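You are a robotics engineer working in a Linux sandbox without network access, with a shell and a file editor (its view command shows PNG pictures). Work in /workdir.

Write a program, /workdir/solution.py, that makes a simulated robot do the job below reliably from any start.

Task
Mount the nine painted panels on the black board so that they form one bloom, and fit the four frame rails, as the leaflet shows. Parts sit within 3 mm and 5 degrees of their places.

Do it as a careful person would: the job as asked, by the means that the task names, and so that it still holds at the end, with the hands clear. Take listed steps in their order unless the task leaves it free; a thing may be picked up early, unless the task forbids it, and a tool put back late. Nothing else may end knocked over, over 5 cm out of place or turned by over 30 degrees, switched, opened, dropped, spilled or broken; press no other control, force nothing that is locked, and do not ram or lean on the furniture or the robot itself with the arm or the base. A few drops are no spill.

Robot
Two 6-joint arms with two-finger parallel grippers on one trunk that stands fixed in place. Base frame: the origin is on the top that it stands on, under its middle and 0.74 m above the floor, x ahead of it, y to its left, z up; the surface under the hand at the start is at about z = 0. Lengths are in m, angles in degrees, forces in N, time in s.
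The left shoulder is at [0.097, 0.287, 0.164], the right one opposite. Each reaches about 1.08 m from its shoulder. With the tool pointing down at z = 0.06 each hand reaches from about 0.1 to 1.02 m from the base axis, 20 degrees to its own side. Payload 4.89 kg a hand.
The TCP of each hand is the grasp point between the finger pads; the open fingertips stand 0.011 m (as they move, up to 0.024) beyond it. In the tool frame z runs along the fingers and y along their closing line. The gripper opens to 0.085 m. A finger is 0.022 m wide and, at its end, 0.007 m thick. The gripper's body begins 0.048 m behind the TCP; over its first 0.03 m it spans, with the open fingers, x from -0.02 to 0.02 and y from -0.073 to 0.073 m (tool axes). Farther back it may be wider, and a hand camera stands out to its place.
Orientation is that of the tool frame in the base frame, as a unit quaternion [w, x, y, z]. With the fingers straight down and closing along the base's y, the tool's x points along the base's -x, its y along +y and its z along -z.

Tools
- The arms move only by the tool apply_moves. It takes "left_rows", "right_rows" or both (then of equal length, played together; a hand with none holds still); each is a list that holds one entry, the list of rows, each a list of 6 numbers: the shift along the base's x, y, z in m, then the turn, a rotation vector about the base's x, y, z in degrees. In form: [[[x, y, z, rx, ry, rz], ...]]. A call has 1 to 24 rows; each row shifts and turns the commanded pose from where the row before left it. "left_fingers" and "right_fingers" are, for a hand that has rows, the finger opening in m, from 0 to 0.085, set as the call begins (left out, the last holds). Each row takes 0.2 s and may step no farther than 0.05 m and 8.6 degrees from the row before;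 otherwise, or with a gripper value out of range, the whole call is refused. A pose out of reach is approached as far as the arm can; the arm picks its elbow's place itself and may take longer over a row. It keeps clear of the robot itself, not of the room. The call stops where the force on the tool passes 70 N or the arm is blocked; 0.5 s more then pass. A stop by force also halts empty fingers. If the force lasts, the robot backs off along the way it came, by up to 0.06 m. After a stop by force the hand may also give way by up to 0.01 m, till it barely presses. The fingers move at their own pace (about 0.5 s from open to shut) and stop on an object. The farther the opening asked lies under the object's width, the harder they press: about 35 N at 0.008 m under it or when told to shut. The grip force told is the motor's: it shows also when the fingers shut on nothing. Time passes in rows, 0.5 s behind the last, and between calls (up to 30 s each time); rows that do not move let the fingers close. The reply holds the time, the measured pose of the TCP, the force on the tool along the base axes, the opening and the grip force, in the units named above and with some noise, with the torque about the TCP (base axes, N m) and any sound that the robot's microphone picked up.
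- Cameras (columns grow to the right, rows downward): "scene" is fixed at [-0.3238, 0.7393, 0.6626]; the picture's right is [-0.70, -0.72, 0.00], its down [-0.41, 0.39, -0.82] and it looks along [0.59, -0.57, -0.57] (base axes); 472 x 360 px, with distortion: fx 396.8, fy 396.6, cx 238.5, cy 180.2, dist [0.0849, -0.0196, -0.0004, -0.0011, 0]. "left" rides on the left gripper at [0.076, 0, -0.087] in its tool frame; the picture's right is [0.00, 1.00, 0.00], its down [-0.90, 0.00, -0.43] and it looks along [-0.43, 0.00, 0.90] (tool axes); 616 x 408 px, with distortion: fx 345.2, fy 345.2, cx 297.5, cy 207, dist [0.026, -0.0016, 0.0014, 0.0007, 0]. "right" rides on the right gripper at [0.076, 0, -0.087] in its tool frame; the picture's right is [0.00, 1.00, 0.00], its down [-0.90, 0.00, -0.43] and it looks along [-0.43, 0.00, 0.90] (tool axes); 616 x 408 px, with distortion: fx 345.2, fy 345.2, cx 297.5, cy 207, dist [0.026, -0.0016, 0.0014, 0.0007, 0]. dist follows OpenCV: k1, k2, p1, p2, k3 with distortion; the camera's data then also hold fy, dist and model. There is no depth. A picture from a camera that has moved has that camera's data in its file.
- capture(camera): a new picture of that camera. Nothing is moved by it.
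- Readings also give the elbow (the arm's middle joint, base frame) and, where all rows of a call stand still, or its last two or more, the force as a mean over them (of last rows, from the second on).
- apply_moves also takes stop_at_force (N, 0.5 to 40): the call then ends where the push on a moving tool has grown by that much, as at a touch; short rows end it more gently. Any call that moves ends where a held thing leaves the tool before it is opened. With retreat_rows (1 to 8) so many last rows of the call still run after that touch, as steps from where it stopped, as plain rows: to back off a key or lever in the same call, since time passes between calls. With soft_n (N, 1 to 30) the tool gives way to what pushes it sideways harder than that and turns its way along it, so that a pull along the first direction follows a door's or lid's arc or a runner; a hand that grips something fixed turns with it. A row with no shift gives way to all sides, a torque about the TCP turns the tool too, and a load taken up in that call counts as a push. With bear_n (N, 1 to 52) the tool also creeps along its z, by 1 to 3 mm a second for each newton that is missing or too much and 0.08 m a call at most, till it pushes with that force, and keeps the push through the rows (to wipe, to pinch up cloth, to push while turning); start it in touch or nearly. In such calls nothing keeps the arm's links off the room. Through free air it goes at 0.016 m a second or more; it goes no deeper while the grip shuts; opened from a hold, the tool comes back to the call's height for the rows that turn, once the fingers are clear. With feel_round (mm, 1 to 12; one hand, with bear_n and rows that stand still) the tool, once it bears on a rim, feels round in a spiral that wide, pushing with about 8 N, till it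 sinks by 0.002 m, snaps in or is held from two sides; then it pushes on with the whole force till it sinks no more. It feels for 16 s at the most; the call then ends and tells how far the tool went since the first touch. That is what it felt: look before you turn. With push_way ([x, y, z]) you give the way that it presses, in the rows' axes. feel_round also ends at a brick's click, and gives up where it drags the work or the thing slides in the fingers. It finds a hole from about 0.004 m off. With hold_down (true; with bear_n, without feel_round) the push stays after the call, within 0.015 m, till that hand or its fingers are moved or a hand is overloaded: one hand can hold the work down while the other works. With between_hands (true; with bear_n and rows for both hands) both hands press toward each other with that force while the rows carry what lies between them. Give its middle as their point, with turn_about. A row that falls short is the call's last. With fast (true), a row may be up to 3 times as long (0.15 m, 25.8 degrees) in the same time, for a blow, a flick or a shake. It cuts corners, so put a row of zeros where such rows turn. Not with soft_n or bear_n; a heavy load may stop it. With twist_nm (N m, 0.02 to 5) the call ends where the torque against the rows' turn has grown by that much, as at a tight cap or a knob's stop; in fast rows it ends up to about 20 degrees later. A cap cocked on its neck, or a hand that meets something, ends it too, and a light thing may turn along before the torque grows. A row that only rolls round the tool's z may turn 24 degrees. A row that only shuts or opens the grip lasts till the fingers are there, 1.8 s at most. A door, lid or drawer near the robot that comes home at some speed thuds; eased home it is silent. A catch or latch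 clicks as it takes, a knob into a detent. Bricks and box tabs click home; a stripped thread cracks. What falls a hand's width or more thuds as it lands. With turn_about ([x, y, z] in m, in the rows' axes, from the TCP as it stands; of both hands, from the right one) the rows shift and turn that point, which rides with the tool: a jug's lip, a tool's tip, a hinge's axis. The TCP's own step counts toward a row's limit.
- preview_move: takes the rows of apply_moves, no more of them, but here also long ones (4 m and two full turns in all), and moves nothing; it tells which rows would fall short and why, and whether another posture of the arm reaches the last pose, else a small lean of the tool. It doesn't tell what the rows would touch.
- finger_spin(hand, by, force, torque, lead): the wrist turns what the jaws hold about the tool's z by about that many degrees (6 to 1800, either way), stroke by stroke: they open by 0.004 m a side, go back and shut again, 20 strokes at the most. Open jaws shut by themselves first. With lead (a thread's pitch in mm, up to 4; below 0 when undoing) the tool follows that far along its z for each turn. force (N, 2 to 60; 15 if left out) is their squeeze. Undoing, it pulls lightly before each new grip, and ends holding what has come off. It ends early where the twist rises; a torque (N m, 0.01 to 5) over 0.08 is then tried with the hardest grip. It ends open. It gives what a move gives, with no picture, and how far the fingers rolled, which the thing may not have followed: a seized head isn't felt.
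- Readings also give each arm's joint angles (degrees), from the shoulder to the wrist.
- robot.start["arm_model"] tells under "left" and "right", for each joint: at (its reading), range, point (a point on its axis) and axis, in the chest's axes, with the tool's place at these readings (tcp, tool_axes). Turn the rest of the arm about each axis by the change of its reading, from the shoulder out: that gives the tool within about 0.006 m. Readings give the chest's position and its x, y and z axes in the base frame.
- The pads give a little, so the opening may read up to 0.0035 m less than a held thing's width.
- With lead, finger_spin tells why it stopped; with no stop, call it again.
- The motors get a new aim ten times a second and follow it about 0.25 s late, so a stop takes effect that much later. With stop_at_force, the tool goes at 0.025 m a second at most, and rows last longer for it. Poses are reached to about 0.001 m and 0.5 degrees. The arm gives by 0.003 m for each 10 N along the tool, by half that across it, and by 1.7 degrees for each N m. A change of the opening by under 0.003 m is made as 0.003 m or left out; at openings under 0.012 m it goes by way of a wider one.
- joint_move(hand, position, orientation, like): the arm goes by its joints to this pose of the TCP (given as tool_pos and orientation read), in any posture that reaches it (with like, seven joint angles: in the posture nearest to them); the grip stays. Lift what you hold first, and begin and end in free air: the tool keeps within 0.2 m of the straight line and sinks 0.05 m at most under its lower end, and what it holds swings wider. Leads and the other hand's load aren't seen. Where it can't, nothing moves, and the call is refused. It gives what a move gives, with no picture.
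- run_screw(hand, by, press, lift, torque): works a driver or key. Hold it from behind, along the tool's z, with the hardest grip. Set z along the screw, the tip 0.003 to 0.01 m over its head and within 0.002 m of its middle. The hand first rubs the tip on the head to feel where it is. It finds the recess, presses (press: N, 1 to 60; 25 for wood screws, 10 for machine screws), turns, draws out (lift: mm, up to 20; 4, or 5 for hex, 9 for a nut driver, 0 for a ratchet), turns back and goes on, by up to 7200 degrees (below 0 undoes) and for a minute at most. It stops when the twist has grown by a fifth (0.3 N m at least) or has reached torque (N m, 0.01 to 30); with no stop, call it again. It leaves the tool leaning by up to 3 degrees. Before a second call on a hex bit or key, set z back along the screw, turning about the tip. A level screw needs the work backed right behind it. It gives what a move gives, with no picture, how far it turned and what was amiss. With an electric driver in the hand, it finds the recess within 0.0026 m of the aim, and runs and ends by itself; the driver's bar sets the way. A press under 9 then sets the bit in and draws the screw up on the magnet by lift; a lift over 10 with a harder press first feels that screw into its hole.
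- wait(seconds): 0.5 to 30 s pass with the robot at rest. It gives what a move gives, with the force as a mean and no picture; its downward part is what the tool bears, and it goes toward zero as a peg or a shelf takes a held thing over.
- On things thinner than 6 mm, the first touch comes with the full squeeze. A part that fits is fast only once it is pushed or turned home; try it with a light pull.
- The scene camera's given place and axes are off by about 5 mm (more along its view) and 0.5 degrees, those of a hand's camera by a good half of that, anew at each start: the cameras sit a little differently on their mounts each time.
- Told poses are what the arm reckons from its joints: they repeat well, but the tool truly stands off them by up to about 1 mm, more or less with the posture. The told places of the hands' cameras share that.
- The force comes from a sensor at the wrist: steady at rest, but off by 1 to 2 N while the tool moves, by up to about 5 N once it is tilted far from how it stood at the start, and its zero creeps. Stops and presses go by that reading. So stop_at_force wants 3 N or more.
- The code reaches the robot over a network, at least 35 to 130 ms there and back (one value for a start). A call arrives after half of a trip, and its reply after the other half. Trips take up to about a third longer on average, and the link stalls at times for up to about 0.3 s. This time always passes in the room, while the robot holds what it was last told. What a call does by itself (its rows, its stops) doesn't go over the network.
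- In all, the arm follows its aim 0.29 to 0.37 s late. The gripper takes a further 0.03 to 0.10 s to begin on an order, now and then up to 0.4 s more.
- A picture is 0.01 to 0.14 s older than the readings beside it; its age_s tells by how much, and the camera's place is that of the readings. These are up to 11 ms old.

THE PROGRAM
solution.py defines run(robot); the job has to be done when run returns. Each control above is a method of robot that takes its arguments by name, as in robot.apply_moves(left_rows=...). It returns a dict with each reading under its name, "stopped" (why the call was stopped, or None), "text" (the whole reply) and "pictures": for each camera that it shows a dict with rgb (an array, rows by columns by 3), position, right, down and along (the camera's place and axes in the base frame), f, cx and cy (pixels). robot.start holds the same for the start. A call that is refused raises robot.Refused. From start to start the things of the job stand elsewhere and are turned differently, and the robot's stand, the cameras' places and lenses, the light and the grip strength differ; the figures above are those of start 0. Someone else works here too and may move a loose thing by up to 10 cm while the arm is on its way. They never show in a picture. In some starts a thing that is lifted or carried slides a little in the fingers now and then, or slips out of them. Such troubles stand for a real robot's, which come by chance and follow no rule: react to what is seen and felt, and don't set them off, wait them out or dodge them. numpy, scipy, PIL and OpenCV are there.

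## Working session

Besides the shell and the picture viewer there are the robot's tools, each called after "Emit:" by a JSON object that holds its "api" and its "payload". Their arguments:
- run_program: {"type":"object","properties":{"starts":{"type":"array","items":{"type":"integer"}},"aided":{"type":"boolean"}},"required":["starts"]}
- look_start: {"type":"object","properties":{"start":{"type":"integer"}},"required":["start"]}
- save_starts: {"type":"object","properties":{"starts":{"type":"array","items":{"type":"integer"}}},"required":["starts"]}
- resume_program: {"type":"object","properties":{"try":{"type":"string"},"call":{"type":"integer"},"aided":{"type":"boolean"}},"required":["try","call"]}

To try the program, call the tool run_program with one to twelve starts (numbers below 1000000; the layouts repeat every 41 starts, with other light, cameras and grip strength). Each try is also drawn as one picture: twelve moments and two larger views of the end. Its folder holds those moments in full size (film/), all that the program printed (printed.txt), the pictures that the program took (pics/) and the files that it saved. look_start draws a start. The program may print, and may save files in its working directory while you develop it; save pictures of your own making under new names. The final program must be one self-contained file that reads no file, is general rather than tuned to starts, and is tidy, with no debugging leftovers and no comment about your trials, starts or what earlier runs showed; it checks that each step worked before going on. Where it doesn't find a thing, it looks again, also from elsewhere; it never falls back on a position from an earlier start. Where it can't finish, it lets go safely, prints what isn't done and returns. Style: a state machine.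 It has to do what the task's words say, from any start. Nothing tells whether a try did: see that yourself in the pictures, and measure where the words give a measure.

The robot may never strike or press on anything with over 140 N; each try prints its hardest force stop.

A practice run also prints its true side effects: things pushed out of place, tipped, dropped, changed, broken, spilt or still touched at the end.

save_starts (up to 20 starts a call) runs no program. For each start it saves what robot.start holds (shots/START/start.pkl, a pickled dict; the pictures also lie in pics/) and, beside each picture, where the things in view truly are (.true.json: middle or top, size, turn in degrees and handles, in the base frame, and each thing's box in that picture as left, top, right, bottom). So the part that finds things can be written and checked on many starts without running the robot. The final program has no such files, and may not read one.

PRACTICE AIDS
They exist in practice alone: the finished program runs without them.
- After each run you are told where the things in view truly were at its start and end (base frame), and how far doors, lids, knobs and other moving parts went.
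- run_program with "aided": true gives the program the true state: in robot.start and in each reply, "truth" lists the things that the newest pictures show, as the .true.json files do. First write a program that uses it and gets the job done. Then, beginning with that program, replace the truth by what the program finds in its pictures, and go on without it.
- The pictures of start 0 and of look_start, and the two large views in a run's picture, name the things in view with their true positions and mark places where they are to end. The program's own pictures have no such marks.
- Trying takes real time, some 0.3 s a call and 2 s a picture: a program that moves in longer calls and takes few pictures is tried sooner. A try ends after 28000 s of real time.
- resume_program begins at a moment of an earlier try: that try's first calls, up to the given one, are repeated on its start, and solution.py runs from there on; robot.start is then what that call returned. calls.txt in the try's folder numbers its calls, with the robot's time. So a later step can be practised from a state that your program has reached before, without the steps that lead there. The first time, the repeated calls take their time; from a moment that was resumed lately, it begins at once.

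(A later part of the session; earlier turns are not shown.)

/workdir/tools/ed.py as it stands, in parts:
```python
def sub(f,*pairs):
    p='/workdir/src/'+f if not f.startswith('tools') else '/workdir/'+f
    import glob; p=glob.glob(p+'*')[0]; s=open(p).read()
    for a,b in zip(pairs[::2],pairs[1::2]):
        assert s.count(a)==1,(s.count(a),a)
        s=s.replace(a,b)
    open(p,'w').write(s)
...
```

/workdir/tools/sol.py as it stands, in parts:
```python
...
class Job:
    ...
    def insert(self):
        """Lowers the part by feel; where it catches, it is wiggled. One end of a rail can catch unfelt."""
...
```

```bash
cd /workdir; cat src/g_grasps.py; cat tools/fake.py tools/fakeall.sh tools/dev.py
```

```text
# ---------------------------------------------------------------- choosing grasps

HOVER = 0.075                           # how far over a grasp the hand stops to look
FINGER_PLAYS = (0.011, 0.007, 0.004)    # each side, on the way down to a part
RELEASE_PLAY = 0.002
EARLY_RELEASES = (0.0, 0.003, 0.0055)   # above the seat, where neighbours leave the fingers no room
TILTS = range(-50, 51, 10)


@dataclass(eq=False)
class Grasp:
    tool: np.ndarray                    # in the part's frame
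    width: float
    cost: float


@dataclass(eq=False)
class Transfer:
    """One move of one part: to its seat, or to a spot on the table."""
    arm: Arm
    part: Thing
    grasp: Grasp
    opening: float                      # of the fingers on the way down
    way_out: np.ndarray                 # level shift that takes the part from under an overhang
    goal: np.ndarray                    # in the board frame if there is a seat
    seat: Seat = None
    release: float = 0.0


def grasps_of(model):
    """Grasps from above, tilted about the closing line. They cost more if the camera sees neither end."""
    if model.patterned:
        sides, overlaps, offsets = (0, 90, 180, 270), (0.0145, 0.011), (0, 0.007, -0.007)
    else:
        sides, overlaps, offsets = (0, 180), (0.0145, 0.0095), 0.011 * np.arange(-7, 8)
    grasps = []
    for side, overlap, offset, tilt in itertools.product(sides, overlaps, offsets, TILTS):
        length, width = 2 * model.half[:2][::1 if side % 180 == 0 else -1]
        tool = pose(turn=(0, tilt, 0)) @ POINTING_DOWN
        grip = np.array([offset, 0, model.half[2] - overlap / 3])
        to_tip = (2 * overlap / 3 - 0.011 * abs(tool[0, 2])) / -tool[2, 2]
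        tool = shifted(tool, grip + (to_tip - tip_reach(width)) * tool[:3, 2])
        ends = apply(inverse(tool @ CAMERA_MOUNT), grid((-length / 2, length / 2), (0,), model.half[2:]))
        unseen = np.abs(ends[:, 1] / ends[:, 2]).min() > 0.44
        cost = abs(tilt) / 10 + (overlaps[0] - overlap) / 0.006 + 7 * abs(offset) / length + 4 * unseen
        grasps.append(Grasp(pose(turn=side * UP) @ tool, width, cost))
    return grasps


def tightness(gaps):
    """A cost for small gaps between the capsules, which stand a little proud of the robot."""
    return np.where(gaps > -0.004, np.maximum(0, 0.012 - gaps) / 0.004, np.inf)


class Planner:
    """Decides which arm takes a part, how, and by way of which spot on the table if one grasp won't do."""

    def __init__(self, hands, scene):
        self.hands, self.scene = hands, scene
        self.grasps = {model: grasps_of(model) for model in dict.fromkeys(seat.model for seat in scene.seats)}
        self.refused = []               # (arm, tool pose) that the robot has turned down
        self.cut_off = []               # (arm, tool pose) with no clear way to it at present

    def strain(self, arm, tools):
        """A cost for coming down on each pose: near the arm's limits or the other arm; infinite out of reach."""
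        hovers, other = shifted(tools, HOVER * UP), self.hands.other(arm)
        joints = arm.solve(tools)[0]
        room = np.minimum(arm.room(tools), arm.room(hovers))
        costs = np.maximum(0, 45 - joints[:, 2]) / 15 + np.maximum(0, np.abs(joints[:, 5]) - 140) / 20 + tightness(room)
        for shunned_arm, shunned in self.refused + self.cut_off:
            shift, turn = gap_between(shunned, tools)
            costs[(shift < 0.02) & (turn < 7) & (shunned_arm is arm)] = np.inf
        good = np.isfinite(costs)
        if good.any():
            costs[good] += np.min([0.5 * index + tightness(arm.gap_to(hovers[good], other.links(park)) / 3)
                                   for index, park in enumerate(self.hands.parks(other))], 0)
        return costs

    def fits(self, arm, tool, openings, obstacles, margin):
        """Whether the hand can come straight down to a pose and work its fingers there."""
        tools = shifted(np.tile(tool, (7, 1, 1)), np.outer((0, 0.004, 0.009, 0.016, 0.028, 0.045, HOVER), UP))
        return all(arm.clearance(tools, obstacles, opening).min() > margin for opening in openings)

    def pick(self, arm, part, grasp, ignored=()):
        """The finger opening and the way out for a grasp of a part where it lies, or None."""
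        tool, obstacles = part.frame @ grasp.tool, self.scene.obstacles(part, *ignored)
        for play in FINGER_PLAYS:
            opening = min(grasp.width + 2 * play, MAX_OPENING)
            if self.fits(arm, tool, (opening, grasp.width), obstacles, 0.0018):
                way_out = self.way_out(arm, part, grasp, obstacles)
                return None if way_out is None else (opening, way_out)
        return None

    def way_out(self, arm, part, grasp, obstacles):
        overhangs = self.scene.clock.solids()[:1] + self.scene.bases
        is_free = lambda shift: all(solid.distance(part.points() + shift + rise * UP).min() > 0.003
                                    for solid in overhangs for rise in np.arange(0.005, HOVER, 0.007))
        if is_free(np.zeros(3)):
            return np.zeros(3)
        start = shifted(part.frame @ grasp.tool, 0.002 * UP)
        load = apply(inverse(grasp.tool), part.model.edge_points)
        for length in (0.006, 0.012, 0.018, 0.025, 0.035, 0.05, 0.07, 0.1):
            for shift in filter(is_free, circle(length, 0, 24)):
                end = shifted(start, shift)
                tools = np.concatenate([line(start, end, 0.004), line(end, shifted(end, 0.03 * UP), 0.005)])
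                if arm.clearance(tools, obstacles, grasp.width, load).min() > 0.0015 and np.isfinite(tightness(arm.room(tools))).all():
                    return shift
        return None

    def release_at(self, arm, part, grasp, frame):
        """How far above its seat the part has to be let go, or None if the hand has no room there."""
        obstacles = self.scene.obstacles(part)
        for release in EARLY_RELEASES:
            tool = shifted(frame @ grasp.tool, release * UP)
            if self.fits(arm, tool, (grasp.width + 2 * RELEASE_PLAY, grasp.width), obstacles, 0.0003):
                return release
        return None

    def ranked(self, arm, model, frames):
        """Costs of all grasps at all of the part's poses; infinite where the arm can't reach."""
        grasps = self.grasps[model]
        costs = np.array([grasp.cost for grasp in grasps])
        for frame in frames:
            costs = costs + self.strain(arm, frame @ np.array([grasp.tool for grasp in grasps]))
        return costs

    def direct(self, part, seat, ignored=(), dearest=np.inf):
        """The cheapest transfer of a part to a seat in one grasp, with its cost."""
        options = []
        for arm, place in itertools.product(self.hands.arms, seat.places):
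            if arm.board is not None:
                frame = self.scene.board.frame @ place
                effort = sum(norm(f[:2, 3] - arm.shoulder[:2]) for f in (frame, part.frame))
                costs = self.ranked(arm, part.model, (part.frame, frame)) + effort + gap_between(part.frame, frame)[1] / 300
                options += [(cost, arm, place, grasp) for cost, grasp in zip(costs, self.grasps[part.model])]
        best = None, dearest
        for cost, arm, place, grasp in sorted(options, key=lambda option: option[0]):
            if cost >= best[1]:
                break
            release = self.release_at(arm, part, grasp, self.scene.board.frame @ place)
            pick = None if release is None else self.pick(arm, part, grasp, ignored)
            if pick is not None:
                cost += release / 0.011 + (grasp.width + 2 * FINGER_PLAYS[0] - pick[0]) / 0.014 + norm(pick[1]) / 0.02
                if cost < best[1]:
                    best = Transfer(arm, part, grasp, *pick, place, seat, release), cost
        return best

    def spots(self, part, near):
        """Poses on the table, round the board, with room for a part and the fingers; nearest first."""
        middle = self.scene.board.frame[:3, 3]
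        places = grid(np.arange(0.14, 0.52, 0.03), middle[1] + np.arange(-0.36, 0.48, 0.03), (part.model.half[2],))
        places = places[np.argsort(norm(places - near))]
        yaws = np.arange(0, part.model.turn_range, 30.0)
        outline = part.model.edge_points[::3]
        solids = [solid for solid in self.scene.obstacles(part) if solid is not TABLE]
        for place in places:
            frames = flat_pose(*place, yaws)
            points = apply(frames, np.vstack([outline, outline + 0.025 * UP]))
            gaps = np.min([solid.distance(points).min(1) for solid in solids], 0)
            yield from frames[gaps > 0.03]

    def spot_for(self, arm, part, grasp):
        """A free spot, near the hand, on which it can set down the part that it holds; or None."""
        frames = np.array(list(itertools.islice(self.spots(part, arm.pose[:3, 3]), 600))).reshape(-1, 4, 4)
        if len(frames):
            shift, turn = gap_between(arm.pose, frames @ grasp.tool)
            costs = self.strain(arm, frames @ grasp.tool) + shift / 0.1 + turn / 60
            for index in np.argsort(costs)[:min(30, np.isfinite(costs).sum())]:
                if self.release_at(arm, part, grasp, frames[index]) == 0:
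                    return frames[index]
        return None

    def press_for(self, model, frame):
        """The arm, and the tool pose at which its shut fingertips touch the top of a part; or None."""
        tools = pose(turn=np.outer(np.repeat(range(0, 360, 45), 5), UP)) @ np.tile(
            pose(turn=np.outer(range(0, 41, 10), (0, 1, 0))), (8, 1, 1)) @ POINTING_DOWN
        leans = np.sqrt(np.maximum(0, 1 - tools[:, 2, 2] ** 2))
        tips = frame[:3, 3] + (model.half[2] + 0.011 * leans)[:, None] * UP
        tools = shifted(tools, tips - tip_reach(0) * tools[:, :3, 2])
        costs = np.array([self.strain(arm, tools) + 6 * leans + gap_between(arm.pose, tools)[1] / 90
                          + norm(tips - arm.pose[:3, 3]) / 0.2 + (np.inf if arm.board is None else 0)
                          for arm in self.hands.arms])
        side, index = np.unravel_index(costs.argmin(), costs.shape)
        return (self.hands.arms[side], tools[index]) if np.isfinite(costs.min()) else None

    def by_way_of_table(self, part, seat=None, near=None, shunned=None):
        """A transfer to a free spot from which the part can go to its seat, with the cost of both moves."""
        grasps = self.grasps[part.model]
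        picks = {}
        for arm in self.hands.arms:
            costs = self.ranked(arm, part.model, [part.frame])
            for index in np.argsort(costs)[:np.isfinite(costs).sum()]:
                pick = self.pick(arm, part, grasps[index])
                if pick is not None:
                    picks[arm, index] = costs[index], pick
                if sum(key[0] is arm for key in picks) >= 24:
                    break
        best = None, np.inf
        if not picks:
            return best
        onward = self.onward_grasps(part, seat)
        near = (part.frame[:3, 3] + self.scene.board.frame[:3, 3]) / 2 if near is None else near
        for count, frame in enumerate(self.spots(part, near)):
            if best[0] is not None and count > 150:
                break
            if shunned is not None and norm(frame[:3, 3] - shunned) < 0.06:
                continue
            there = self.cheapest(frame, grasps, {key: cost for key, (cost, _) in picks.items()})
            cost = there[1] + self.cheapest(frame, grasps, onward)[1] + norm(frame[:3, 3] - near) / 0.15
            if cost < best[1] and self.release_at(there[0][0], part, grasps[there[0][1]], frame) == 0:
                arm, index = there[0]
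                best = Transfer(arm, part, grasps[index], *picks[arm, index][1], frame), cost
        return best

    def onward_grasps(self, part, seat):
        """Costs, by arm and grasp, of the grasps that would do at the seat."""
        grasps, result = self.grasps[part.model], {}
        for arm, place in itertools.product(self.hands.arms, seat.places):
            if arm.board is not None:
                frame = self.scene.board.frame @ place
                costs = self.ranked(arm, part.model, [frame])
                order = np.argsort(costs)[:np.isfinite(costs).sum()]
                usable = (index for index in order if self.release_at(arm, part, grasps[index], frame) is not None)
                for index in itertools.islice(usable, 12):
                    result[arm, index] = min(costs[index], result.get((arm, index), np.inf))
        return result

    def cheapest(self, frame, grasps, costs):
        """Of the (arm, grasp index) keys, the cheapest that reaches a part at this pose, with its cost."""
        best = None, np.inf
        for arm in self.hands.arms:
            keys = [key for key in costs if key[0] is arm]
            if keys:
                tools = frame @ np.array([grasps[index].tool for _, index in keys])
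                totals = [costs[key] for key in keys] + self.strain(arm, tools)
                if totals.min() < best[1]:
                    best = keys[totals.argmin()], totals.min()
        return best

    def hovers(self, transfer):
        goal = transfer.goal if transfer.seat is None else self.scene.board.frame @ transfer.goal
        return shifted(np.array([transfer.part.frame, goal]) @ transfer.grasp.tool, HOVER * UP)

    def plan(self, part, seat):
        """The best next transfer to which there is a clear way, or None."""
        self.cut_off = []
        for _ in range(12):
            transfer = self.best_transfer(part, seat)
            if transfer is None or self.hands.way_for(transfer.arm, self.hovers(transfer), transfer.opening) is not None:
                return transfer
            hovers = self.hovers(transfer)
            gets_to_part = self.hands.way_for(transfer.arm, hovers[:1], transfer.opening) is not None
            self.cut_off.append((transfer.arm, shifted(hovers[int(gets_to_part)], -HOVER * UP)))
        return None

    def best_transfer(self, part, seat):
        """The next transfer that brings a part towards its seat, be it of a neighbour that is in the way."""
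        transfer, cost = self.direct(part, seat)
        if cost > 7:
            relay, relay_cost = self.by_way_of_table(part, seat)
            if relay_cost + 4 < cost:
                transfer = relay
        if transfer is not None:
            return transfer
        gap = lambda other: min(solid.distance(other.points()).min() for solid in part.solids())
        seat_gap = lambda other: norm(other.points() - (self.scene.board.frame @ seat.places[0])[:3, 3]).min() - 0.04
        neighbours = [other for other in self.scene.loose() if other is not part and not other.missing]
        for other in sorted(neighbours, key=lambda other: min(gap(other), seat_gap(other))):
            if min(gap(other), seat_gap(other)) < 0.04:
                its_seat = next(each for each in self.scene.seats if each.model is other.model and each.part is None)
                transfer, _ = self.by_way_of_table(other, its_seat, other.frame[:3, 3], other.frame[:3, 3])
                if transfer is not None:
                    return transfer
        return None
# kinematic stand-in for the robot: checks planning only (scene filled from saved truth)
from t import *
import sol, types
BOARDS={2:(.332,-.07),8:(.332,.53),9:(.332,.03),17:(.332,.43),21:(.332,-.07),24:(.332,-.07),30:(.332,-.07),33:(.332,.53)}
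def layout(k,rng=None):
    allt={}
    for kk in (k,k+41,k+82):
        for f in glob.glob(f'/workdir/shots/{kk}/pics/*.true.json'):
            for t in json.load(open(f))['things']: allt[t['name'],tuple(t['centre'])]=t
    TT=tthings(allt.values())
    if not any(m is BOARD for m,f in TT): TT.append((BOARD,flat_pose(*BOARDS[k],0,0)))
    b=[f for m,f in TT if m is BOARD][0]
    if not any(m is CLOCK for m,f in TT): TT.append((CLOCK,shifted(b,[.005,-.46,0])))
    if not any(m is LEAF for m,f in TT): TT.append((LEAF,shifted(b,[.3,0,0])))
    rng=rng or np.random.default_rng(k)
    def put(m):
        while True:
            f=flat_pose(rng.uniform(.02,.6),b[1,3]+(rng.uniform(-.1,.48) if m.patterned else rng.uniform(-.38,-.1)),m.half[2],rng.uniform(-180,180) if m.patterned else rng.normal(0,6))
            P=apply(f,m.edge_points)
            if min(s.at(g).distance(P).min() for mm,g in TT for s in mm.solids)>(.02 if m.patterned else .006) and min(norm(P[:,:2]-[.06,y]).min() for y in(.42,-.42))>.12 and norm(P[:,:2]).min()>.09: return f
    for m in list(PAN.values())+[SHORT,LONG]:
        while sum(mm is m for mm,f in TT)<(1 if m.patterned else 2): TT.append((m,put(m)))
    return TT
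class Fake:
    class Refused(Exception): pass
    def __init__(s,k):
        s.start=start(k); s.p={h:Arm(h,s.start).pose for h in('left','right')}; s.w={'left':.085,'right':.085}; s.rows=0; s.job=None
    def apply_moves(s,**kw):
        h='left' if 'left_rows' in kw else 'right'
        for r in kw[h+'_rows'][0]:
            assert norm(np.array(r[:3]))<=.05 and norm(np.array(r[3:]))<=8.6,r
            p=s.p[h][:3,3]+r[:3]; s.p[h]=pose(turn=r[3:])@s.p[h]; s.p[h][:3,3]=p; s.rows+=1
        if h+'_fingers' in kw:
            s.w[h]=kw[h+'_fingers']; T=s.job.transfer
            if T and abs(s.w[h]-T.grasp.width+SQUEEZE)<1e-6: s.w[h]=T.grasp.width
        r={'stopped':None}
        for h,p in s.p.items(): r.update({h+'_tool_pos':p[:3,3].copy(),h+'_orientation':np.roll(Rotation.from_matrix(p[:3,:3]).as_quat(),1),h+'_width':s.w[h],h+'_grasp_force':0,h+'_contact_force':[0,0,0]})
        return r
    def preview_move(s,**kw): return {'text':'every row is in reach'}
def simulate(k,TT=None,verbose=False):
    TT=TT or layout(k); R=Fake(k); J=Job(R); R.job=J; S=J.scene; out=[]
    def fill(things):
        for m,f in TT:
            for t in things:
                if t.model.name==m.name and t.frame is None: t.frame=f.copy(); t.missing=False; break
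    def look(arm): return types.SimpleNamespace(tool=arm.pose.copy(),arm=arm)
    def observe(view):
        fill([S.board,S.leaflet,S.clock]+S.parts) if S.board.frame is None else None
        for p in S.parts: p.missing=False
    def calibrate(arm):
        spots = apply(S.board.frame, grid((-0.04, 0.04), (-0.05, 0.05), (BOARD_TOP,)))
        found = [J.hands.free_viewpoints(arm, spot, (0.2, 0.27), (10.0, 25.5, 38.0)) for spot in spots]
        tools, slants = (np.concatenate(column) for column in zip(*found))
        n=sum(J.hands.go_and_look([(arm,t)]) is not None for t in in_touring_order(arm, varied(tools, np.abs(slants - 25.5) / 40, 6)))
        if n<6: out.append(f'cal{arm.name[0]}{n}')
        if n>=3: arm.board=S.board.frame
        return []
    J.hands.look=look; S.observe=observe; J.hands.calibrate=calibrate; J.measure_grip=lambda *a:None
    sol.polish=lambda v,m,f,*a:f; sol.refine=lambda v,m,f,*a,**k:(f,1)
    plan=J.planner.plan
    def p(part,seat):
        T=plan(part,seat)
        if T: out.append(f"{T.arm.name[0].upper()}{T.part.model.name[-1] if T.part.model.patterned else T.part.model.name[0]}"+(f"t{np.degrees(np.arccos(-T.grasp.tool[2,2])):.0f}" if T.grasp.tool[2,2]>-.999 else '')+(f'o{norm(T.way_out)*1000:.0f}' if norm(T.way_out) else '')+('' if T.seat else '~')+('!' if T.grasp.cost-np.degrees(np.arccos(-T.grasp.tool[2,2]))/10>3.9 else ''))
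        return T
    J.planner.plan=p
    msgs=[]; sol.print=lambda *a:msgs.append(' '.join(map(str,a)))
    t=time.time(); J.run()
    print(k,S.board.frame[:2,3],f'{time.time()-t:.0f}s rows {R.rows}',' '.join(out),[m for m in msgs if 'All panels' not in m][:5],flush=True)
    return J
if __name__=='__main__':
    for k in map(int,sys.argv[1:]): simulate(k)
cd /workdir; export OMP_NUM_THREADS=1; python3 tools/build.py lib
(timeout 550 python3 tools/fake.py $(seq 0 2 40) > v/f0.txt 2>&1 &  sleep 3; timeout 550 python3 tools/fake.py $(seq 1 2 40) > v/f1.txt 2>&1; wait); sort -n v/f0.txt v/f1.txt | cut -c1-260


# ================= dev wrapper
import pickle, time as _time, traceback, functools
np.set_printoptions(precision=3, suppress=True, linewidth=170)
def mm(v): return np.round(np.asarray(v) * 1000, 1)
import builtins as _b
_out = []
def print(*a, **k): _out.append(' '.join(map(str, a)))
class Rec:
    def __init__(s, robot):
        s._r = robot; s.Refused = robot.Refused; s.start = robot.start; s.log = []; s.n = 0; s.truth = None; s.t = 0
    def __getattr__(s, name):
        def call(**kw):
            s.n += 1
            r = getattr(s._r, name)(**kw)
            e = {k: v for k, v in r.items() if k != 'pictures'}
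            if r.get('pictures'):
                e['pictures'] = {c: {k: (cv2.imencode('.png', np.asarray(v))[1] if k == 'rgb' else v) for k, v in p.items()} for c, p in r['pictures'].items()}
            if name == 'capture': s.truth = r.get('truth')
            s.t = r.get('time', s.t)
            s.log.append((name, kw, e))
            if name == 'preview_move' and 'every row is in reach' not in r['text']: print('   PREVIEW', s.n, r['text'][:260])
            if r.get('stopped') and 'changed by as much' not in r['stopped']: print('   STOP', s.n, r['stopped'][:160])
            return r
        return call
def _true(job, part, frame):
    if not job.robot.truth: return ''
    kind = 'painted panel' if part.model.patterned else part.model.name.replace(' rail', ' frame rail')
    ts = [t for t in job.robot.truth if t['name'] == kind and (not part.model.patterned or np.allclose(t['size'][1::-1], 2 * part.model.half[:2], atol=6e-4))]
    if not ts: return 'notruth'
    t = min(ts, key=lambda t: norm(t['centre'] - frame[:3, 3])); R = part.model.turn_range
    return f"err {((frame[:3,3]-t['centre'])*1000).round(1)} {(yaw_of(frame)-t['yaw']-(90 if part.model.patterned else 0)+R/2)%R-R/2:.1f} tilt {tilt_of(frame):.1f}/{t['tilt']}"
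def _trace(name):
    f = getattr(Job, name)
    @functools.wraps(f)
    def g(s):
        n0, c0 = s.robot.n, _time.process_time(); g0 = s.grip
        nxt = f(s); T = s.transfer; info = ''
        if name in ('find_board', 'calibrate', 'survey', 'seek'):
            info = 'missing ' + ','.join(t.model.name for t in [s.scene.board, s.scene.leaflet, s.scene.clock] + s.scene.parts if t.missing)
        if name == 'calibrate': info += ''.join(f"\n      {a.name} {(inverse(CAMERA_MOUNT)@a.mount)[:3,3]*1000} {turn_between(np.eye(4),inverse(CAMERA_MOUNT)@a.mount)} " + ('none' if a.board is None else f"{a.board[:3,3]*1000} {turn_between(np.eye(4),a.board)}") for a in s.hands.arms)
        if name == 'choose' and s.seat: info = f"{s.seat.name} try {s.seat.tries}"
        if name == 'plan': info = f"{T.arm.name} {T.part.model.name} at {T.part.frame[:3,3]} w {T.grasp.width:.3f} tilt {np.degrees(np.arccos(-T.grasp.tool[2,2])):.0f} cost {T.grasp.cost:.1f} open {T.opening:.3f} out {norm(T.way_out):.3f} rel {T.release} {'SEAT' if T.seat else 'RELAY '+str(T.goal[:3,3])}"
        if name == 'approach': info = _true(s, T.part, T.part.frame)
        if name == 'verify': info = s.seat.name + ' ' + _true(s, s.part, s.part.frame) + ' ' + getattr(s, 'dbg', '')
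        if name == 'insert': info = f'dz {mm(T.arm.pose[2,3]-s.aim[2,3])} calls {s.robot.n-n0} F {T.arm.force}'
        if name == 'grasp': info = f"w {T.arm.opening:.4f} F {T.arm.force}"
        if name in ('align', 'check_entry') and g0 is not None:
            info = f"slid {mm(s.grip[:3,3]-g0[:3,3])} {turn_between(g0,s.grip).round(1)} rel {T.release} " + (getattr(s, 'dbg', '') + ' ' + _true(s, T.part, s._held) if name == 'check_entry' else _true(s, T.part, s._held))
        s.dbg = ''
        if name not in ('lift', 'carry', 'release', 'rise') or nxt == s.recover: print(f"{n0:4d} {s.robot.t:5.0f}s cpu{_time.process_time()-c0:4.1f} {name}>{nxt and nxt.__name__} {info}")
        return nxt
    setattr(Job, name, g)
for _n in [n for n, f in vars(Job).items() if callable(f) and f.__code__.co_argcount == 1 and n not in ('run', 'goal_frame', 'holds', 'load', 'check_hold', 'held_grasp', 'measure_grip')]: _trace(_n)
_se = seat_error
def seat_error(part, frame, seats):
    r = _se(part, frame, seats); d = inverse(_job.scene.board.frame); _job.dbg = f"| off {mm((d@frame)[:3,3]-(d@seats[0])[:3,3])} {turn_between(seats[0],frame).round(1)} max {r[0]*1000:.1f} {r[1]*1000:.1f}"
    return r
_fh = find_in_hand
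def find_in_hand(view, *a):
    r = _fh(view, *a); _job._held = view.tool @ r[0]
    return r
def run(robot):
    global _job
    rec = Rec(robot); _job = Job(rec)
    try: _job.run()
    except Exception: print(traceback.format_exc()); _b.print(traceback.format_exc()[-600:])
    open('trace.txt', 'w').write('\n'.join(_out) + '\n')
    _b.print(rec.n, 'calls', rec.t, 's; misses', sum('check_entry>align' in l for l in _out), 'presses', sum('press>' in l for l in _out), '|', ' / '.join(l[:90] for l in _out if not l.startswith(' ') and not l[:1].isdigit())[:700])
    st = dict(robot.start)
    pickle.dump((st, rec.log), open('log.pkl', 'wb'))
```

```bash
cd /workdir; cat src/c_vision.py; cat tools/t.py tools/ed.py tools/build.py tools/tr.sh tools/calls.py
```

```text
# ---------------------------------------------------------------- vision

def sample(image, pixels):
    """Image values at pixel positions of any shape; zero outside."""
    flat = np.asarray(pixels, np.float32).reshape(-1, 2)
    padded = np.pad(flat, ((0, -len(flat) % 1024 if len(flat) else 1024), (0, 0))).reshape(-1, 1024, 2)
    values = cv2.remap(image, padded, None, cv2.INTER_LINEAR)
    return values.reshape((-1,) + image.shape[2:])[:len(flat)].reshape(pixels.shape[:-1] + image.shape[2:])


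def colour_features(rgb):
    """Log brightness and two axes of chromaticity, scaled so that one is a clear difference."""
    rgb = np.asarray(rgb, np.float32)
    red, green, blue = np.moveaxis(rgb, -1, 0)
    total = red + green + blue + 45
    return np.stack([np.log(total) / 0.3, (red - green) / total / 0.07,
                     (red + green - 2 * blue) / total / 0.13], -1).astype(np.float32)


def finger_solids(opening):
    """Pads and links of the fingers in the tool frame, as the hand camera sees them."""
    tip, inner = tip_reach(opening), opening / 2
    solids = []
    for side in (-1, 1):
        slab = lambda x, ys, z: grid((-x, x), side * np.array(ys), (z,))
        solids += [Solid.around(np.vstack([slab(0.011, (inner, inner + 0.007), z) for z in (tip, tip - 0.0375)])),
                   Solid.around(np.vstack([slab(0.008, (inner + 0.007, inner + 0.0135), tip - 0.006),
                                           slab(0.008, (inner, inner + 0.016), tip - 0.04)])),
                   Solid.around(np.vstack([slab(0.015, (inner, inner + 0.014), tip - 0.037),
                                           slab(0.015, (inner + 0.02, inner + 0.034), tip - 0.044),
                                           slab(0.02, (0.008 + inner / 4, 0.07), -0.055)]))]
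    return solids


class View:
    """One picture of a hand camera, undistorted, with the layers that the fitting reads."""

    def __init__(self, picture, arm, links=np.zeros((0, 2, 3)), link_radii=np.zeros(0)):
        self.arm = arm
        self.links, self.link_radii = links, link_radii
        self.tool, self.opening = arm.pose, arm.opening
        self.lens = np.array([[picture["f"], 0, picture["cx"]], [0, picture["fy"], picture["cy"]], [0, 0, 1]])
        raw = np.asarray(picture["rgb"], np.float32)
        maps = cv2.initUndistortRectifyMap(self.lens, np.array(picture["dist"], float), None, self.lens,
                                           raw.shape[1::-1], cv2.CV_32FC1)
        self.rgb = cv2.remap(raw, *maps, cv2.INTER_CUBIC, borderMode=cv2.BORDER_REPLICATE).clip(0, 255)
        self.balance = np.ones(3, np.float32)
        self.clear = self.finger_mask()
        self.layers = {}

    @property
    def frame(self):
        return self.tool @ self.arm.mount

    def project(self, points, frames=np.eye(4)):
        """Pixels of points that are given in one frame, or in each of a stack of frames."""
        matrices = (self.lens @ (inverse(self.frame) @ frames)[..., :3, :]).astype(np.float32)
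        rays = np.float32(points) @ np.swapaxes(matrices[..., :3], -1, -2) + matrices[..., None, :, 3]
        return rays[..., :2] / np.maximum(rays[..., 2:], 1e-3)

    def finger_mask(self):
        """One where the picture shows the scene, zero on the fingers and the border."""
        mask = np.zeros(self.rgb.shape[:2], np.float32)
        mask[3:-3, 3:-3] = 1
        for solid in finger_solids(self.opening):
            outline = cv2.convexHull(self.project(solid.corners, self.tool)).round().astype(np.int32)
            cv2.fillConvexPoly(mask, outline, 0)
            cv2.polylines(mask, [outline], True, 0, 7 if self.arm.board is not None else 25)
        return mask

    def table_colour(self):
        """Median colour of the bare table, or None where too little of it shows."""
        pixels = cv2.blur(self.rgb, (5, 5))[self.clear > 0][::7]
        features, table = colour_features(pixels), colour_features(TABLE_RGB)
        chosen = (norm(features[:, 1:] - table[1:]) < 1.0) & (np.abs(features[:, 0] - table[0]) < 2.0)
        if chosen.mean() < 0.15:
            return None
        middle = np.median(features[chosen], 0)
        return np.median(pixels[chosen & (norm((features - middle) * [0.5, 2, 2]) < 1)], 0)

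    def layer(self, kind, blur):
        """Colour features, or strength and doubled direction of edges, blurred by about so many pixels."""
        level = int(np.clip(round(2 * np.log2(max(blur, 0.1))), -1, 8))
        if (kind, level) not in self.layers:
            sigma = 2 ** (level / 2)
            rgb = self.rgb * self.balance
            if kind == "colour":
                result = colour_features(cv2.GaussianBlur(rgb, (0, 0), sigma))
            else:
                soft = np.sqrt(cv2.GaussianBlur(rgb, (0, 0), 0.8) + 10)
                dx, dy = (cv2.Sobel(soft, cv2.CV_32F, *order) / 8 for order in ((1, 0), (0, 1)))
                xx, yy, xy = dot(dx, dx), dot(dy, dy), dot(dx, dy)
                result = np.dstack([xx - yy, 2 * xy]) / (xx + yy + 0.25 ** 2)[..., None]
                result = cv2.GaussianBlur(result, (0, 0), sigma) * np.float32(np.hypot(1, sigma / 1.3))
            self.layers[kind, level] = result
        return self.layers[kind, level]

    def pixels_per_metre(self, point):
        return self.lens[0, 0] / norm(point - self.frame[:3, 3])

    def sees(self, points, solids=()):
        """Which points, given in the base frame, lie in the picture and are not hidden."""
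        eye = self.frame[:3, 3]
        seen = sample(self.clear, self.project(points)) > 0.99
        seen[seen] = in_sight(np.broadcast_to(eye, points[seen].shape), points[seen], self.links, self.link_radii)
        for solid in solids:
            seen[seen] = ~solid.hides(points[seen], eye)
        return seen


def in_sight(eyes, points, links, radii):
    """Which lines of sight pass all the robot's links."""
    return (segment_distances(np.stack([eyes, points], 1), links) > radii).all(1)


def eyes_in(view, frames):
    """The camera's place in each of a stack of frames."""
    return np.einsum("nji,nj->ni", frames[:, :3, :3], view.frame[:3, 3] - frames[:, :3, 3])


def facing(eyes, points, normals):
    return eyes @ normals.T > dot(points, normals)


def edge_weights(model, eyes):
    first, second = (facing(eyes, model.edge_points, model.edge_normals[:, i]) for i in (0, 1))
    return (first ^ second) + model.crease_weight * (first & second)


def unhidden(view, model, frame, others):
    """Which skin points and edge points no solid hides, be it the model's own or another."""
    solids = [solid.at(frame) for solid in model.solids] + list(others)
    eye = view.frame[:3, 3]
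    result = []
    for points in (apply(frame, model.skin_points), apply(frame, model.edge_points)):
        hidden = [solid.hides(points, eye) for solid in solids]
        result.append(np.flatnonzero(~np.any(hidden, 0)))
    return result


def colour_match(view, model, frames, blur, chosen):
    """For each pose: likeness of the colours, correlation of the pattern, and the share in view."""
    points = model.skin_points[chosen]
    pixels = view.project(points, frames)
    weights = sample(view.clear, pixels) * facing(eyes_in(view, frames), points, model.skin_normals[chosen])
    shown = weights.sum(1) / len(points)
    weights = (weights / (weights.sum(1, keepdims=True) + 1e-6))[..., None].astype(np.float32)
    scale = view.pixels_per_metre(frames[:, :3, 3].mean(0))
    seen = sample(view.layer("colour", blur * scale), pixels)
    wanted = model.skin_colours[np.abs(PAINT_BLURS - np.hypot(blur, 1 / scale)).argmin(), chosen]
    misfit = seen - wanted
    mean = lambda shares, values: (np.swapaxes(shares, 1, 2) @ values) / (shares.sum(1, keepdims=True) + 1e-6)
    allowed = np.float32([2.0, 0.3, 0.3]) + np.float32([0, 0.12, 0.12]) * np.abs(wanted.mean(0))
    misfit -= np.clip(mean(weights / (1 + np.maximum(misfit[..., :1], 0) ** 2), misfit), -allowed, allowed)
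    glint = np.clip(misfit[..., :1] - 0.5, 0, 1) * (dot(misfit[..., 1:], wanted[:, 1:]) < 0)[..., None]
    closeness = 1 / (1 + dot(misfit, misfit) / model.mottle ** 2)[..., None]
    likeness = mean(weights * (1 - 0.7 * glint), closeness)[:, 0, 0]
    if not model.patterned:
        return likeness, likeness, shown
    trust = weights * np.sqrt(closeness) * (1 - 0.95 * glint)
    seen, wanted = seen - mean(trust, seen), wanted - mean(trust, wanted)
    products = [dot(trust[..., 0], dot(a, b)) for a, b in ((seen, wanted), (seen, seen), (wanted, wanted))]
    return likeness, products[0] / np.sqrt((products[1] + 0.01) * (products[2] + 0.01)), shown


def edge_match(view, model, frames, blur, chosen):
    """For each pose: how well edges in the picture run along the model's, from -1 to about 1."""
    points = model.edge_points[chosen]
    pixels = view.project(points, frames)
    ways = unit(view.project(points + 0.002 * model.edge_ways[chosen], frames) - pixels)
    weights = sample(view.clear, pixels) * edge_weights(model, eyes_in(view, frames))[:, chosen]
    seen = sample(view.layer("edge", blur * view.pixels_per_metre(frames[:, :3, 3].mean(0))), pixels)
    agreement = seen[..., 0] * (ways[..., 1] ** 2 - ways[..., 0] ** 2) - seen[..., 1] * 2 * ways[..., 0] * ways[..., 1]
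    return dot(weights, np.minimum(agreement, 1)) / (weights.sum(1) + 2)


def match(view, model, frames, blur, chosen, least_shown=0.6):
    """Score, up to about one, of each pose of the model in the picture."""
    likeness, pattern, shown = colour_match(view, model, frames, blur, chosen[0])
    edges = edge_match(view, model, frames, blur, chosen[1])
    return (0.35 * likeness + 0.3 * pattern + 0.35 * edges) * np.minimum(1, shown / least_shown)


def thinned(indices, count):
    return np.random.default_rng(0).permutation(indices)[:count]


def nudged(frame, steps):
    """The pose moved by steps of (shift, turn), in its own axes."""
    return frame @ pose(steps[..., :3], steps[..., 3:])


def refine(view, model, frame, leeway, others=(), least_shown=0.6, blurs=(0.003, 0.0016, 0.0008), tries=100):
    """Best pose near a guess, by sampling ever closer round it; leeway is per axis of the model."""
    random = np.random.default_rng(0)
    leeway = np.array(leeway, float)
    middle, scatter = np.zeros(6), np.diag(leeway ** 2)
    for blur in blurs:
        chosen = [thinned(indices, 140) for indices in unhidden(view, model, nudged(frame, middle), others)]
        if min(map(len, chosen)) < 8:
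            return frame, 0.0
        scatter += np.diag(np.minimum(leeway, blur * np.r_[1, 1, 1, np.full(3, 50 / norm(model.half))]) ** 2) / 4
        for _ in range(4):
            steps = random.multivariate_normal(middle, scatter, tries, method="eigh")
            steps[0] = middle
            scores = match(view, model, nudged(frame, steps), blur, chosen, least_shown)
            order = np.argsort(0.004 * dot(steps, steps / (leeway ** 2 + 1e-12)) - scores)[:tries // 6]
            offsets = steps[order] - middle
            scatter = 0.25 * scatter + 0.75 * offsets.T @ offsets / len(order)
            middle = steps[order[:tries // 10]].mean(0)
    frame = nudged(frame, middle)
    return frame, float(match(view, model, frame[None], blurs[-1], chosen, least_shown)[0])


def measure_edges(view, model, frame, reach, others=()):
    """Edges in the picture within reach (pixels) of the model's: model points, pixels, normals, weights."""
    chosen = unhidden(view, model, frame, others)[1]
    weights = edge_weights(model, eyes_in(view, frame[None]))[0, chosen]
    points = model.edge_points[chosen]
    pixels = view.project(points, frame)
    ways = unit(view.project(points + 0.002 * model.edge_ways[chosen], frame) - pixels)
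    normals = ways[:, ::-1] * [1, -1]
    offsets = np.arange(-reach - 1, reach + 1.01, 0.25)
    spots = (pixels[:, None, None] + offsets[:, None, None] * normals[:, None, None]
             + np.arange(-2, 3)[:, None] * ways[:, None, None])
    profiles = sample(view.rgb, spots).mean(2)
    slopes = norm(profiles[:, 6:] - profiles[:, :-6])
    offsets = offsets[3:-3]
    best = (slopes * np.exp(-0.5 * (offsets / reach) ** 2))[:, 1:-1].argmax(1) + 1
    near = np.abs(np.arange(len(offsets)) - best[:, None]) <= 5
    strength = (slopes * near).max(1)
    peak = np.maximum(slopes - 0.6 * strength[:, None], 0) * near + 1e-9
    found = peak @ offsets / peak.sum(1)
    good = (weights > 0) & (strength > 7) & (np.abs(found) < reach - 0.4)
    good &= sample(view.clear, spots[:, ::4, 2]).min(1) > 0.99
    weights = weights * np.minimum(1, strength / 30)
    return points[good], (pixels + found[:, None] * normals)[good], normals[good], weights[good]


def edge_misfit(view, camera, frame, edges):
    """Weighted distances, in pixels, from the model's edges to the measured ones."""
    points, pixels, normals, weights = edges
    rays = apply(inverse(camera) @ frame, points) @ view.lens.T
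    return weights * dot(rays[:, :2] / rays[:, 2:] - pixels, normals)


def solve_robustly(misfit, leeway):
    """Parameters that minimise a misfit in pixels with outliers, each held loosely to zero."""
    def terms(values):
        errors = misfit(values * leeway)
        return np.r_[np.sign(errors) * np.sqrt(np.log1p((errors / 0.5) ** 2)), values]
    return least_squares(terms, np.zeros(len(leeway)), method="lm", max_nfev=25 * len(leeway)).x * leeway


def polish(view, model, frame, leeway, others=()):
    """The pose made exact on the edges of the picture."""
    steps = np.zeros(6)
    for reach in (3.0, 2.0):
        edges = measure_edges(view, model, nudged(frame, steps), reach, others)
        steps = solve_robustly(lambda s: edge_misfit(view, view.frame, nudged(frame, s), edges), np.array(leeway))
    return nudged(frame, steps)


def search(view, model, places, turns=None, keep=3, least_shown=0.6):
    """Likely upright poses of the model, best first, with its origin at any of the places."""
    if turns is None:
        turns = np.arange(0, model.turn_range, model.turn_step)
    everything = np.arange(len(model.skin_points)), np.arange(len(model.edge_points))
    turned = pose(turn=turns[:, None] * UP)
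    frames = np.tile(turned, (len(places), 1, 1))
    frames[:, :3, 3] = np.repeat(places, len(turns), 0)
    if not len(frames):
        return []
    likeness, _, shown = colour_match(view, model, frames, 0.003, thinned(everything[0], 14))
    frames = frames[np.argsort(-likeness * np.minimum(1, shown / least_shown))[:2500]]
    scores = match(view, model, frames, 0.003, [thinned(indices, 70) for indices in everything], least_shown)
    return best_apart(model, frames, scores, keep, 0.6 * model.half[:2].min() + 0.008)


def best_apart(model, frames, scores, keep, apart):
    """So many of the best poses, no two of them alike."""
    corners, found = np.diag(model.half * [1, 1, 0]), []
    while len(found) < keep and scores.max() > 0.3:
        found.append(frames[scores.argmax()])
        scores = np.where(norm(apply(frames, corners) - apply(found[-1], corners)).max(1) < apart, 0, scores)
    return found


def slide_along(view, model, frame, others, least_shown):
    """The pose of a long thing, shifted along its length to where its ends fit best."""
    steps = np.outer(np.arange(-0.06, 0.06, 0.0015), np.eye(6)[0])
    chosen = unhidden(view, model, frame, others)
    if min(map(len, chosen)) < 8:
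        return frame
    return nudged(frame, steps[match(view, model, nudged(frame, steps), 0.0012, chosen, least_shown).argmax()])


def end_match(view, model, frame, others):
    """How well the worse end of a long thing fits; an end that another thing hides doesn't count."""
    chosen = unhidden(view, model, frame, others)[1]
    scores = []
    for side in (-1, 1):
        end = chosen[side * model.edge_points[chosen, 0] > model.half[0] - 1.3 * RAIL_LAP]
        if len(end) > 25:
            in_picture = view.sees(apply(frame, model.edge_points[end])).mean() > 0.9
            scores.append(in_picture * edge_match(view, model, frame[None], 0.0008, end)[0])
    return min(scores, default=0.0)


def with_ends(view, model, frame, score, others):
    """The score of a fit; that of a rail counts only as far as its ends bear it out."""
    return score if model.patterned else min(score, (score + end_match(view, model, frame, others) + 0.1) / 2)


def edge_evidence(view, model, frame):
    """Length, in pixels, of the model's edges that the picture bears out, less a share of those it doesn't."""
    shown = unhidden(view, model, frame, ())[1]
    shown = shown[sample(view.clear, view.project(model.edge_points[shown], frame)) > 0.99]
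    spans = lambda points: edge_spans(view, model, frame, points)
    points, pixels, _, weights = measure_edges(view, model, frame, 2.5)
    hits = np.minimum(1, 2 * weights) * np.exp(-(norm(pixels - view.project(points, frame)) / 1.2) ** 2)
    expected = edge_weights(model, eyes_in(view, frame[None]))[0, shown] ** 2
    return hits @ spans(points) - 0.35 * expected @ spans(model.edge_points[shown])


def edge_spans(view, model, frame, points):
    """The length in the picture for which each of these edge points stands."""
    distances = norm(points[:, None] - model.edge_points)
    ways = model.edge_ways[distances.argmin(1)]
    steps = np.where((distances > 1e-6) & (np.abs(ways @ model.edge_ways.T) > 0.8), distances, 1).min(1)
    return norm(view.project(points + np.minimum(steps, 0.006)[:, None] * ways, frame) - view.project(points, frame))


def find_in_hand(view, model, first, last):
    """A held part's pose in the tool frame, and its score. It may have slid and swung between the pads."""
    view.clear[3:-3, 3:-3] = 1          # the fingers hide nothing of what lies between them
    closing = np.abs(first[1, :3]).round()
    leeway = lambda slide, swing: np.r_[np.where(closing, 0.001, slide), np.where(closing, swing, 0.5)]
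    ahead, down, swing = grid(np.arange(-0.024, 0.025, 0.003), np.arange(-0.003, 0.013, 0.003), range(-36, 37, 4)).T
    pads = np.array([0, 0, tip_reach(view.opening) - 0.008])
    frames = view.tool @ pose(np.c_[ahead, 0 * ahead, down] + pads, np.outer(swing, (0, 1, 0))) @ pose(-pads) @ first
    ends = grid((-model.half[0], model.half[0]), (0,), model.half[2:])
    frames = frames[sample(view.clear, view.project(ends, frames)).max(1) > 0]
    chosen = [thinned(np.arange(len(points)), 140) for points in (model.skin_points, model.edge_points)]
    guesses = []
    if len(frames):
        guesses += best_apart(model, frames, match(view, model, frames, 0.0016, chosen, 0.35), 3, 0.008)
        guesses += best_apart(model, frames, edge_match(view, model, frames, 0.0012, chosen[1]), 4, 0.006)

    def fit(guess, room, bonus):
        frame, score = refine(view, model, guess, room, least_shown=0.35, blurs=(0.0012, 0.0006))
        frame = polish(view, model, frame, room / 2)
        return edge_evidence(view, model, frame) + 300 * score + bonus, frame, score

    fits = [fit(view.tool @ last, leeway(0.0012, 1.5), 60), fit(view.tool @ last, leeway(0.004, 4), 30)]
    fits += [fit(guess, leeway(0.002, 3), 0) for guess in guesses]
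    _, frame, score = max(fits, key=lambda each: each[0])
    return inverse(view.tool) @ frame, score
import sys; sys.path.insert(0,'/workdir/tools')
import build; open('/workdir/tools/sol.py','w').write(build.source())
from sol import *
from lg import load,bgr,mont
import pickle,json,glob,time,re
np.set_printoptions(precision=3,suppress=True,linewidth=170)
def start(k): return pickle.load(open(f'/workdir/shots/{k}/start.pkl','rb'))
def draw(view,items,scale=1.5,mask=True,others=()):
    im=cv2.cvtColor((view.rgb*view.balance).clip(0,255).astype(np.uint8),cv2.COLOR_RGB2BGR)
    im=cv2.resize(im,None,fx=scale,fy=scale,interpolation=cv2.INTER_CUBIC)
    if mask:
        c,_=cv2.findContours(cv2.resize(view.clear,None,fx=scale,fy=scale).round().astype(np.uint8),cv2.RETR_LIST,cv2.CHAIN_APPROX_SIMPLE); cv2.drawContours(im,c,-1,(0,255,255),1)
    for it in items:
        m,f=it[:2]; ch=unhidden(view,m,f,others)[1]; ch=ch[edge_weights(m,eyes_in(view,f[None]))[0,ch]>0]
        for u in view.project(m.edge_points[ch],f):
            if np.abs(u).max()<5000: cv2.circle(im,tuple(np.round(((u+.5)*scale-.5)*16).astype(int)),14,(255,0,255),-1,cv2.LINE_AA,4)
        if len(it)>2:
            u=view.project(np.zeros((1,3)),f)[0]*scale
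            if np.abs(u).max()<5000: cv2.putText(im,it[2],tuple(u.astype(int)),0,.45,(0,0,0),3); cv2.putText(im,it[2],tuple(u.astype(int)),0,.45,(255,255,255),1)
    return im
SIZES={(round(w*1000),round(d*1000)):(r,c) for r,(x,d) in enumerate(ROWS) for c,(y,w) in enumerate(COLUMNS)}
def tpanel(t): return SIZES[round(t['size'][0]*1000),round(t['size'][1]*1000)],flat_pose(*t['centre'],t['yaw']+90)
PAN,SHORT,LONG=kit_models(); BOARD,CLOCK,LEAF=board_model(),clock_model(),leaflet_model()
def tthing(t):
    n=t['name']; c=t['centre']
    if n=='painted panel': rc,f=tpanel(t); return PAN[rc],f
    if n=='short frame rail': return SHORT,flat_pose(*c,t['yaw'])
    if n=='long frame rail': return LONG,flat_pose(*c,t['yaw'])
    if n=='back board': return BOARD,flat_pose(c[0],c[1],0,t['yaw']+90)
    if n=='poured clock face': return CLOCK,flat_pose(c[0],c[1],0,0)
    if n=='framing leaflet': return LEAF,flat_pose(c[0],c[1],0,t['yaw']+90)
def tthings(truth): return [x for x in map(tthing,truth) if x]
def views(run,k,cal=None):
    L=load(run); arms={h:Arm(h,start(k)) for h in('left','right')}; V=[]
    if cal: arms['left'].correction,arms['left'].board=pickle.load(open(cal,'rb'))
    for e in L:
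        a=arms[e['cam']]; a.opening=e.get('opening',.085); v=View(e['pic'],a); tc=v.table_colour()
        if tc is not None: v.balance=np.float32(TABLE_RGB/tc)
        V.append(v)
    return L,V
def unpack(e):
    e=dict(e)
    if 'pictures' in e: e['pictures']={c:{k:(cv2.imdecode(v,1) if k=='rgb' else v) for k,v in p.items()} for c,p in e['pictures'].items()}
    return e
def runviews(run,only=None):
    """dict call number -> View (with .truth), calibrations read from printed.txt"""
    d=glob.glob(f'/workdir/runs/{run}*')[0]; st,log=pickle.load(open(d+'/log.pkl','rb')); arms={h:Arm(h,st) for h in('left','right')}
    for l in open(d+('/trace.txt' if run>'012' else '/printed.txt')):
        m=re.match(r'\s+(left|right) (\[.*)',l)
        if m and 'none' not in l:
            x=np.array(re.findall(r'-?\d+\.\d*',m[2]),float).reshape(4,3); arms[m[1]].mount=(CAMERA_MOUNT if run>'012' else arms[m[1]].mount)@pose(x[0]/1000,x[1]); arms[m[1]].board=pose(x[2]/1000,x[3])
    V={}
    for i,(name,kw,e) in enumerate(log,1):
        if 'left_tool_pos' in e:
            for a in arms.values(): a.read(e)
        if name=='capture' and (only is None or i in only):
            a=arms[kw['camera']]; o=arms['left' if a.name=='right' else 'right']
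            v=View(unpack(e)['pictures'][a.name],a,np.concatenate([a.links()[:4],o.links(),POST]),0.8*np.r_[LINK_RADII[:4],LINK_RADII,POST_RADII]); tc=v.table_colour()
            if tc is not None: a.balance=TABLE_RGB/tc
            v.balance=np.float32(a.balance); v.truth=e.get('truth'); v.cam=camera_pose(e['pictures'][a.name]); v.tc=tc; v.n=i; V[i]=v
    return V
def sheet(V,items=lambda v:[],cols=3,scale=.85,out='v/a.png'):
    ims=[]
    for v in V:
        im=draw(v,items(v),scale); cv2.putText(im,f'{v.n} {v.arm.name}',(6,16),0,.55,(0,0,255),2); ims.append(im)
    mont(ims,cols,1,out)
def plan_view(TT,label='',S=650,y0=None):
    b=[f for m,f in TT if m.name=='board'][0]; y0=b[1,3]+.55
    im=np.full((int(.85*S),int(1.15*S),3),235,np.uint8); px=lambda P:np.c_[(y0-P[:,1])*S,(.78-P[:,0])*S].round().astype(np.int32)
    for y in(.42,-.42): cv2.circle(im,tuple(px(np.array([[.06,y]]))[0]),int(.075*S),(90,90,90),-1)
    cv2.circle(im,tuple(px(np.zeros((1,2)))[0]),int(.045*S),(90,90,90),-1)
    for m,f in TT:
        for s in m.solids: cv2.polylines(im,[cv2.convexHull(px(s.at(f).corners))],True,(0,0,0),1)
        cv2.putText(im,m.name[-1] if m.patterned else m.name[0],tuple(px(f[None,:2,3])[0]+[-4,4]),0,.45,(0,0,255),1)
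    cv2.putText(im,label,(5,20),0,.7,(255,0,0),2); return im
def sub(f,*pairs):
    p='/workdir/src/'+f if not f.startswith('tools') else '/workdir/'+f
    import glob; p=glob.glob(p+'*')[0]; s=open(p).read()
    for a,b in zip(pairs[::2],pairs[1::2]):
        assert s.count(a)==1,(s.count(a),a)
        s=s.replace(a,b)
    open(p,'w').write(s)
def block(f,start,end,new):
    """replace from the line starting with start up to (not including) the line starting with end"""
    import glob; p=glob.glob(('/workdir/src/'+f if not f.startswith('tools') else '/workdir/'+f)+'*')[0]; s=open(p).read()
    assert s.count(start)==1,(s.count(start),start); i=s.index(start); j=s.index(end,i+1) if end else len(s)
    open(p,'w').write(s[:i]+new+s[j:])
import glob,sys,os,base64,textwrap
def source():
    s=''.join(open(f).read() for f in sorted(glob.glob('/workdir/src/*.py')))
    b=base64.b64encode(open('/workdir/v/bloom.webp','rb').read()).decode() if os.path.exists('/workdir/v/bloom.webp') else ''
    return s.replace('@BLOOM@','\n'.join(textwrap.wrap(b,116)))
if __name__=='__main__':
    s=source(); open('/workdir/tools/sol.py','w').write(s)
    if 'dev' in sys.argv: s+=open('/workdir/tools/dev.py').read()
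    if 'lib' not in sys.argv: open('/workdir/solution.py','w').write(s)
#!/bin/bash
# compact trace: tools/tr.sh run [from] [to]
awk -v a=${2:-0} -v b=${3:-99999} '{n=$1+0; if ($0 ~ /^ *[0-9]+ +[0-9]+s/) cur=n; if (cur>=a && cur<=b) print}' runs/$1*/trace.txt | sed -e 's/  */ /g' -e 's/\[ /[/g' -e 's/ \]/]/g' -e 's/ cpu 0\.[0-9]//' | grep -v 'choose>plan' | cut -c1-${W:-170}
import sys,pickle,glob,numpy as np
np.set_printoptions(precision=1,suppress=True,linewidth=200)
st,log=pickle.load(open(glob.glob(f'/workdir/runs/{sys.argv[1]}*')[0]+'/log.pkl','rb'))
off=int(sys.argv[4]) if len(sys.argv)>4 else 0
for i in range(int(sys.argv[2]),int(sys.argv[3])+1):
    n,kw,e=log[i-1-off]
    h=next((k[:-5] for k in kw if k.endswith('_rows')),None)
    if n=='apply_moves':
        r=np.array(kw[h+'_rows'][0]); print(i,e['time'],h,len(r),r.sum(0)*[1e3,1e3,1e3,1,1,1],{k:(round(v,4) if isinstance(v,float) else v) for k,v in kw.items() if 'rows' not in k},'->',np.array(e[h+'_tool_pos'])*1e3,e[h+'_orientation'],'F',e[h+'_contact_force'],'T',e[h+'_ft_torque'],'w',e[h+'_width'],e[h+'_grasp_force'],(e['stopped'] or '')[:90],[l for l in e['text'].split('\n') if 'sound' in l or 'heard' in l])
    else: print(i,n,e['text'][:150] if n=='preview_move' else '')
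```

```bash
cd /workdir; cat > /tmp/e.py <<'EOF'
import sys; sys.path.insert(0,'/workdir/tools')
from ed import *
sub('tools/fake.py',"J.measure_grip=lambda *a:None","J.measure_grip=lambda *a:False; J.sits=lambda *a,**k:True; S.confirm=lambda *a:None; J.inspect=lambda:J.finish")
EOF
python3 /tmp/e.py; python3 tools/build.py lib; cd tools; OMP_NUM_THREADS=1 timeout 300 python3 fake.py 15 4; cd ..; tools/tr.sh 015_start15 | grep -n "panel 3" | head
```

```text
15 [0.332 0.08 ] 8s rows 1573 L1 L7 L3t50o35 L9t10 L4 L2t30 L8 L6 L5 Rs Ls Rl Rl []
4 [0.332 0.03 ] 6s rows 1444 L7 L1 L9t10 L3 R4 L8t10 L2 L6 L5 Rs Rst10 Rl Rlt20o6 []
20: 108 203s cpu 2.4 plan>approach left panel 3 at [0.169 0.392 0.009] w 0.043 tilt 50 cost 6.6 open 0.065 out 0.035 rel 0.0 SEAT
27: 136 262s cpu 2.2 plan>approach left panel 3 at [0.17 0.393 0.009] w 0.043 tilt 50 cost 6.6 open 0.065 out 0.035 rel 0.0 SEAT
71:plan: no way to take panel 3 to its seat
74: 281 478s choose>seek panel 3 try 6
76:plan: no way to take panel 3 to its seat
79: 284 483s choose>finish panel 3 try 9
81:Not done: panel 3, left short rail, right short rail, far long rail, near long rail
```

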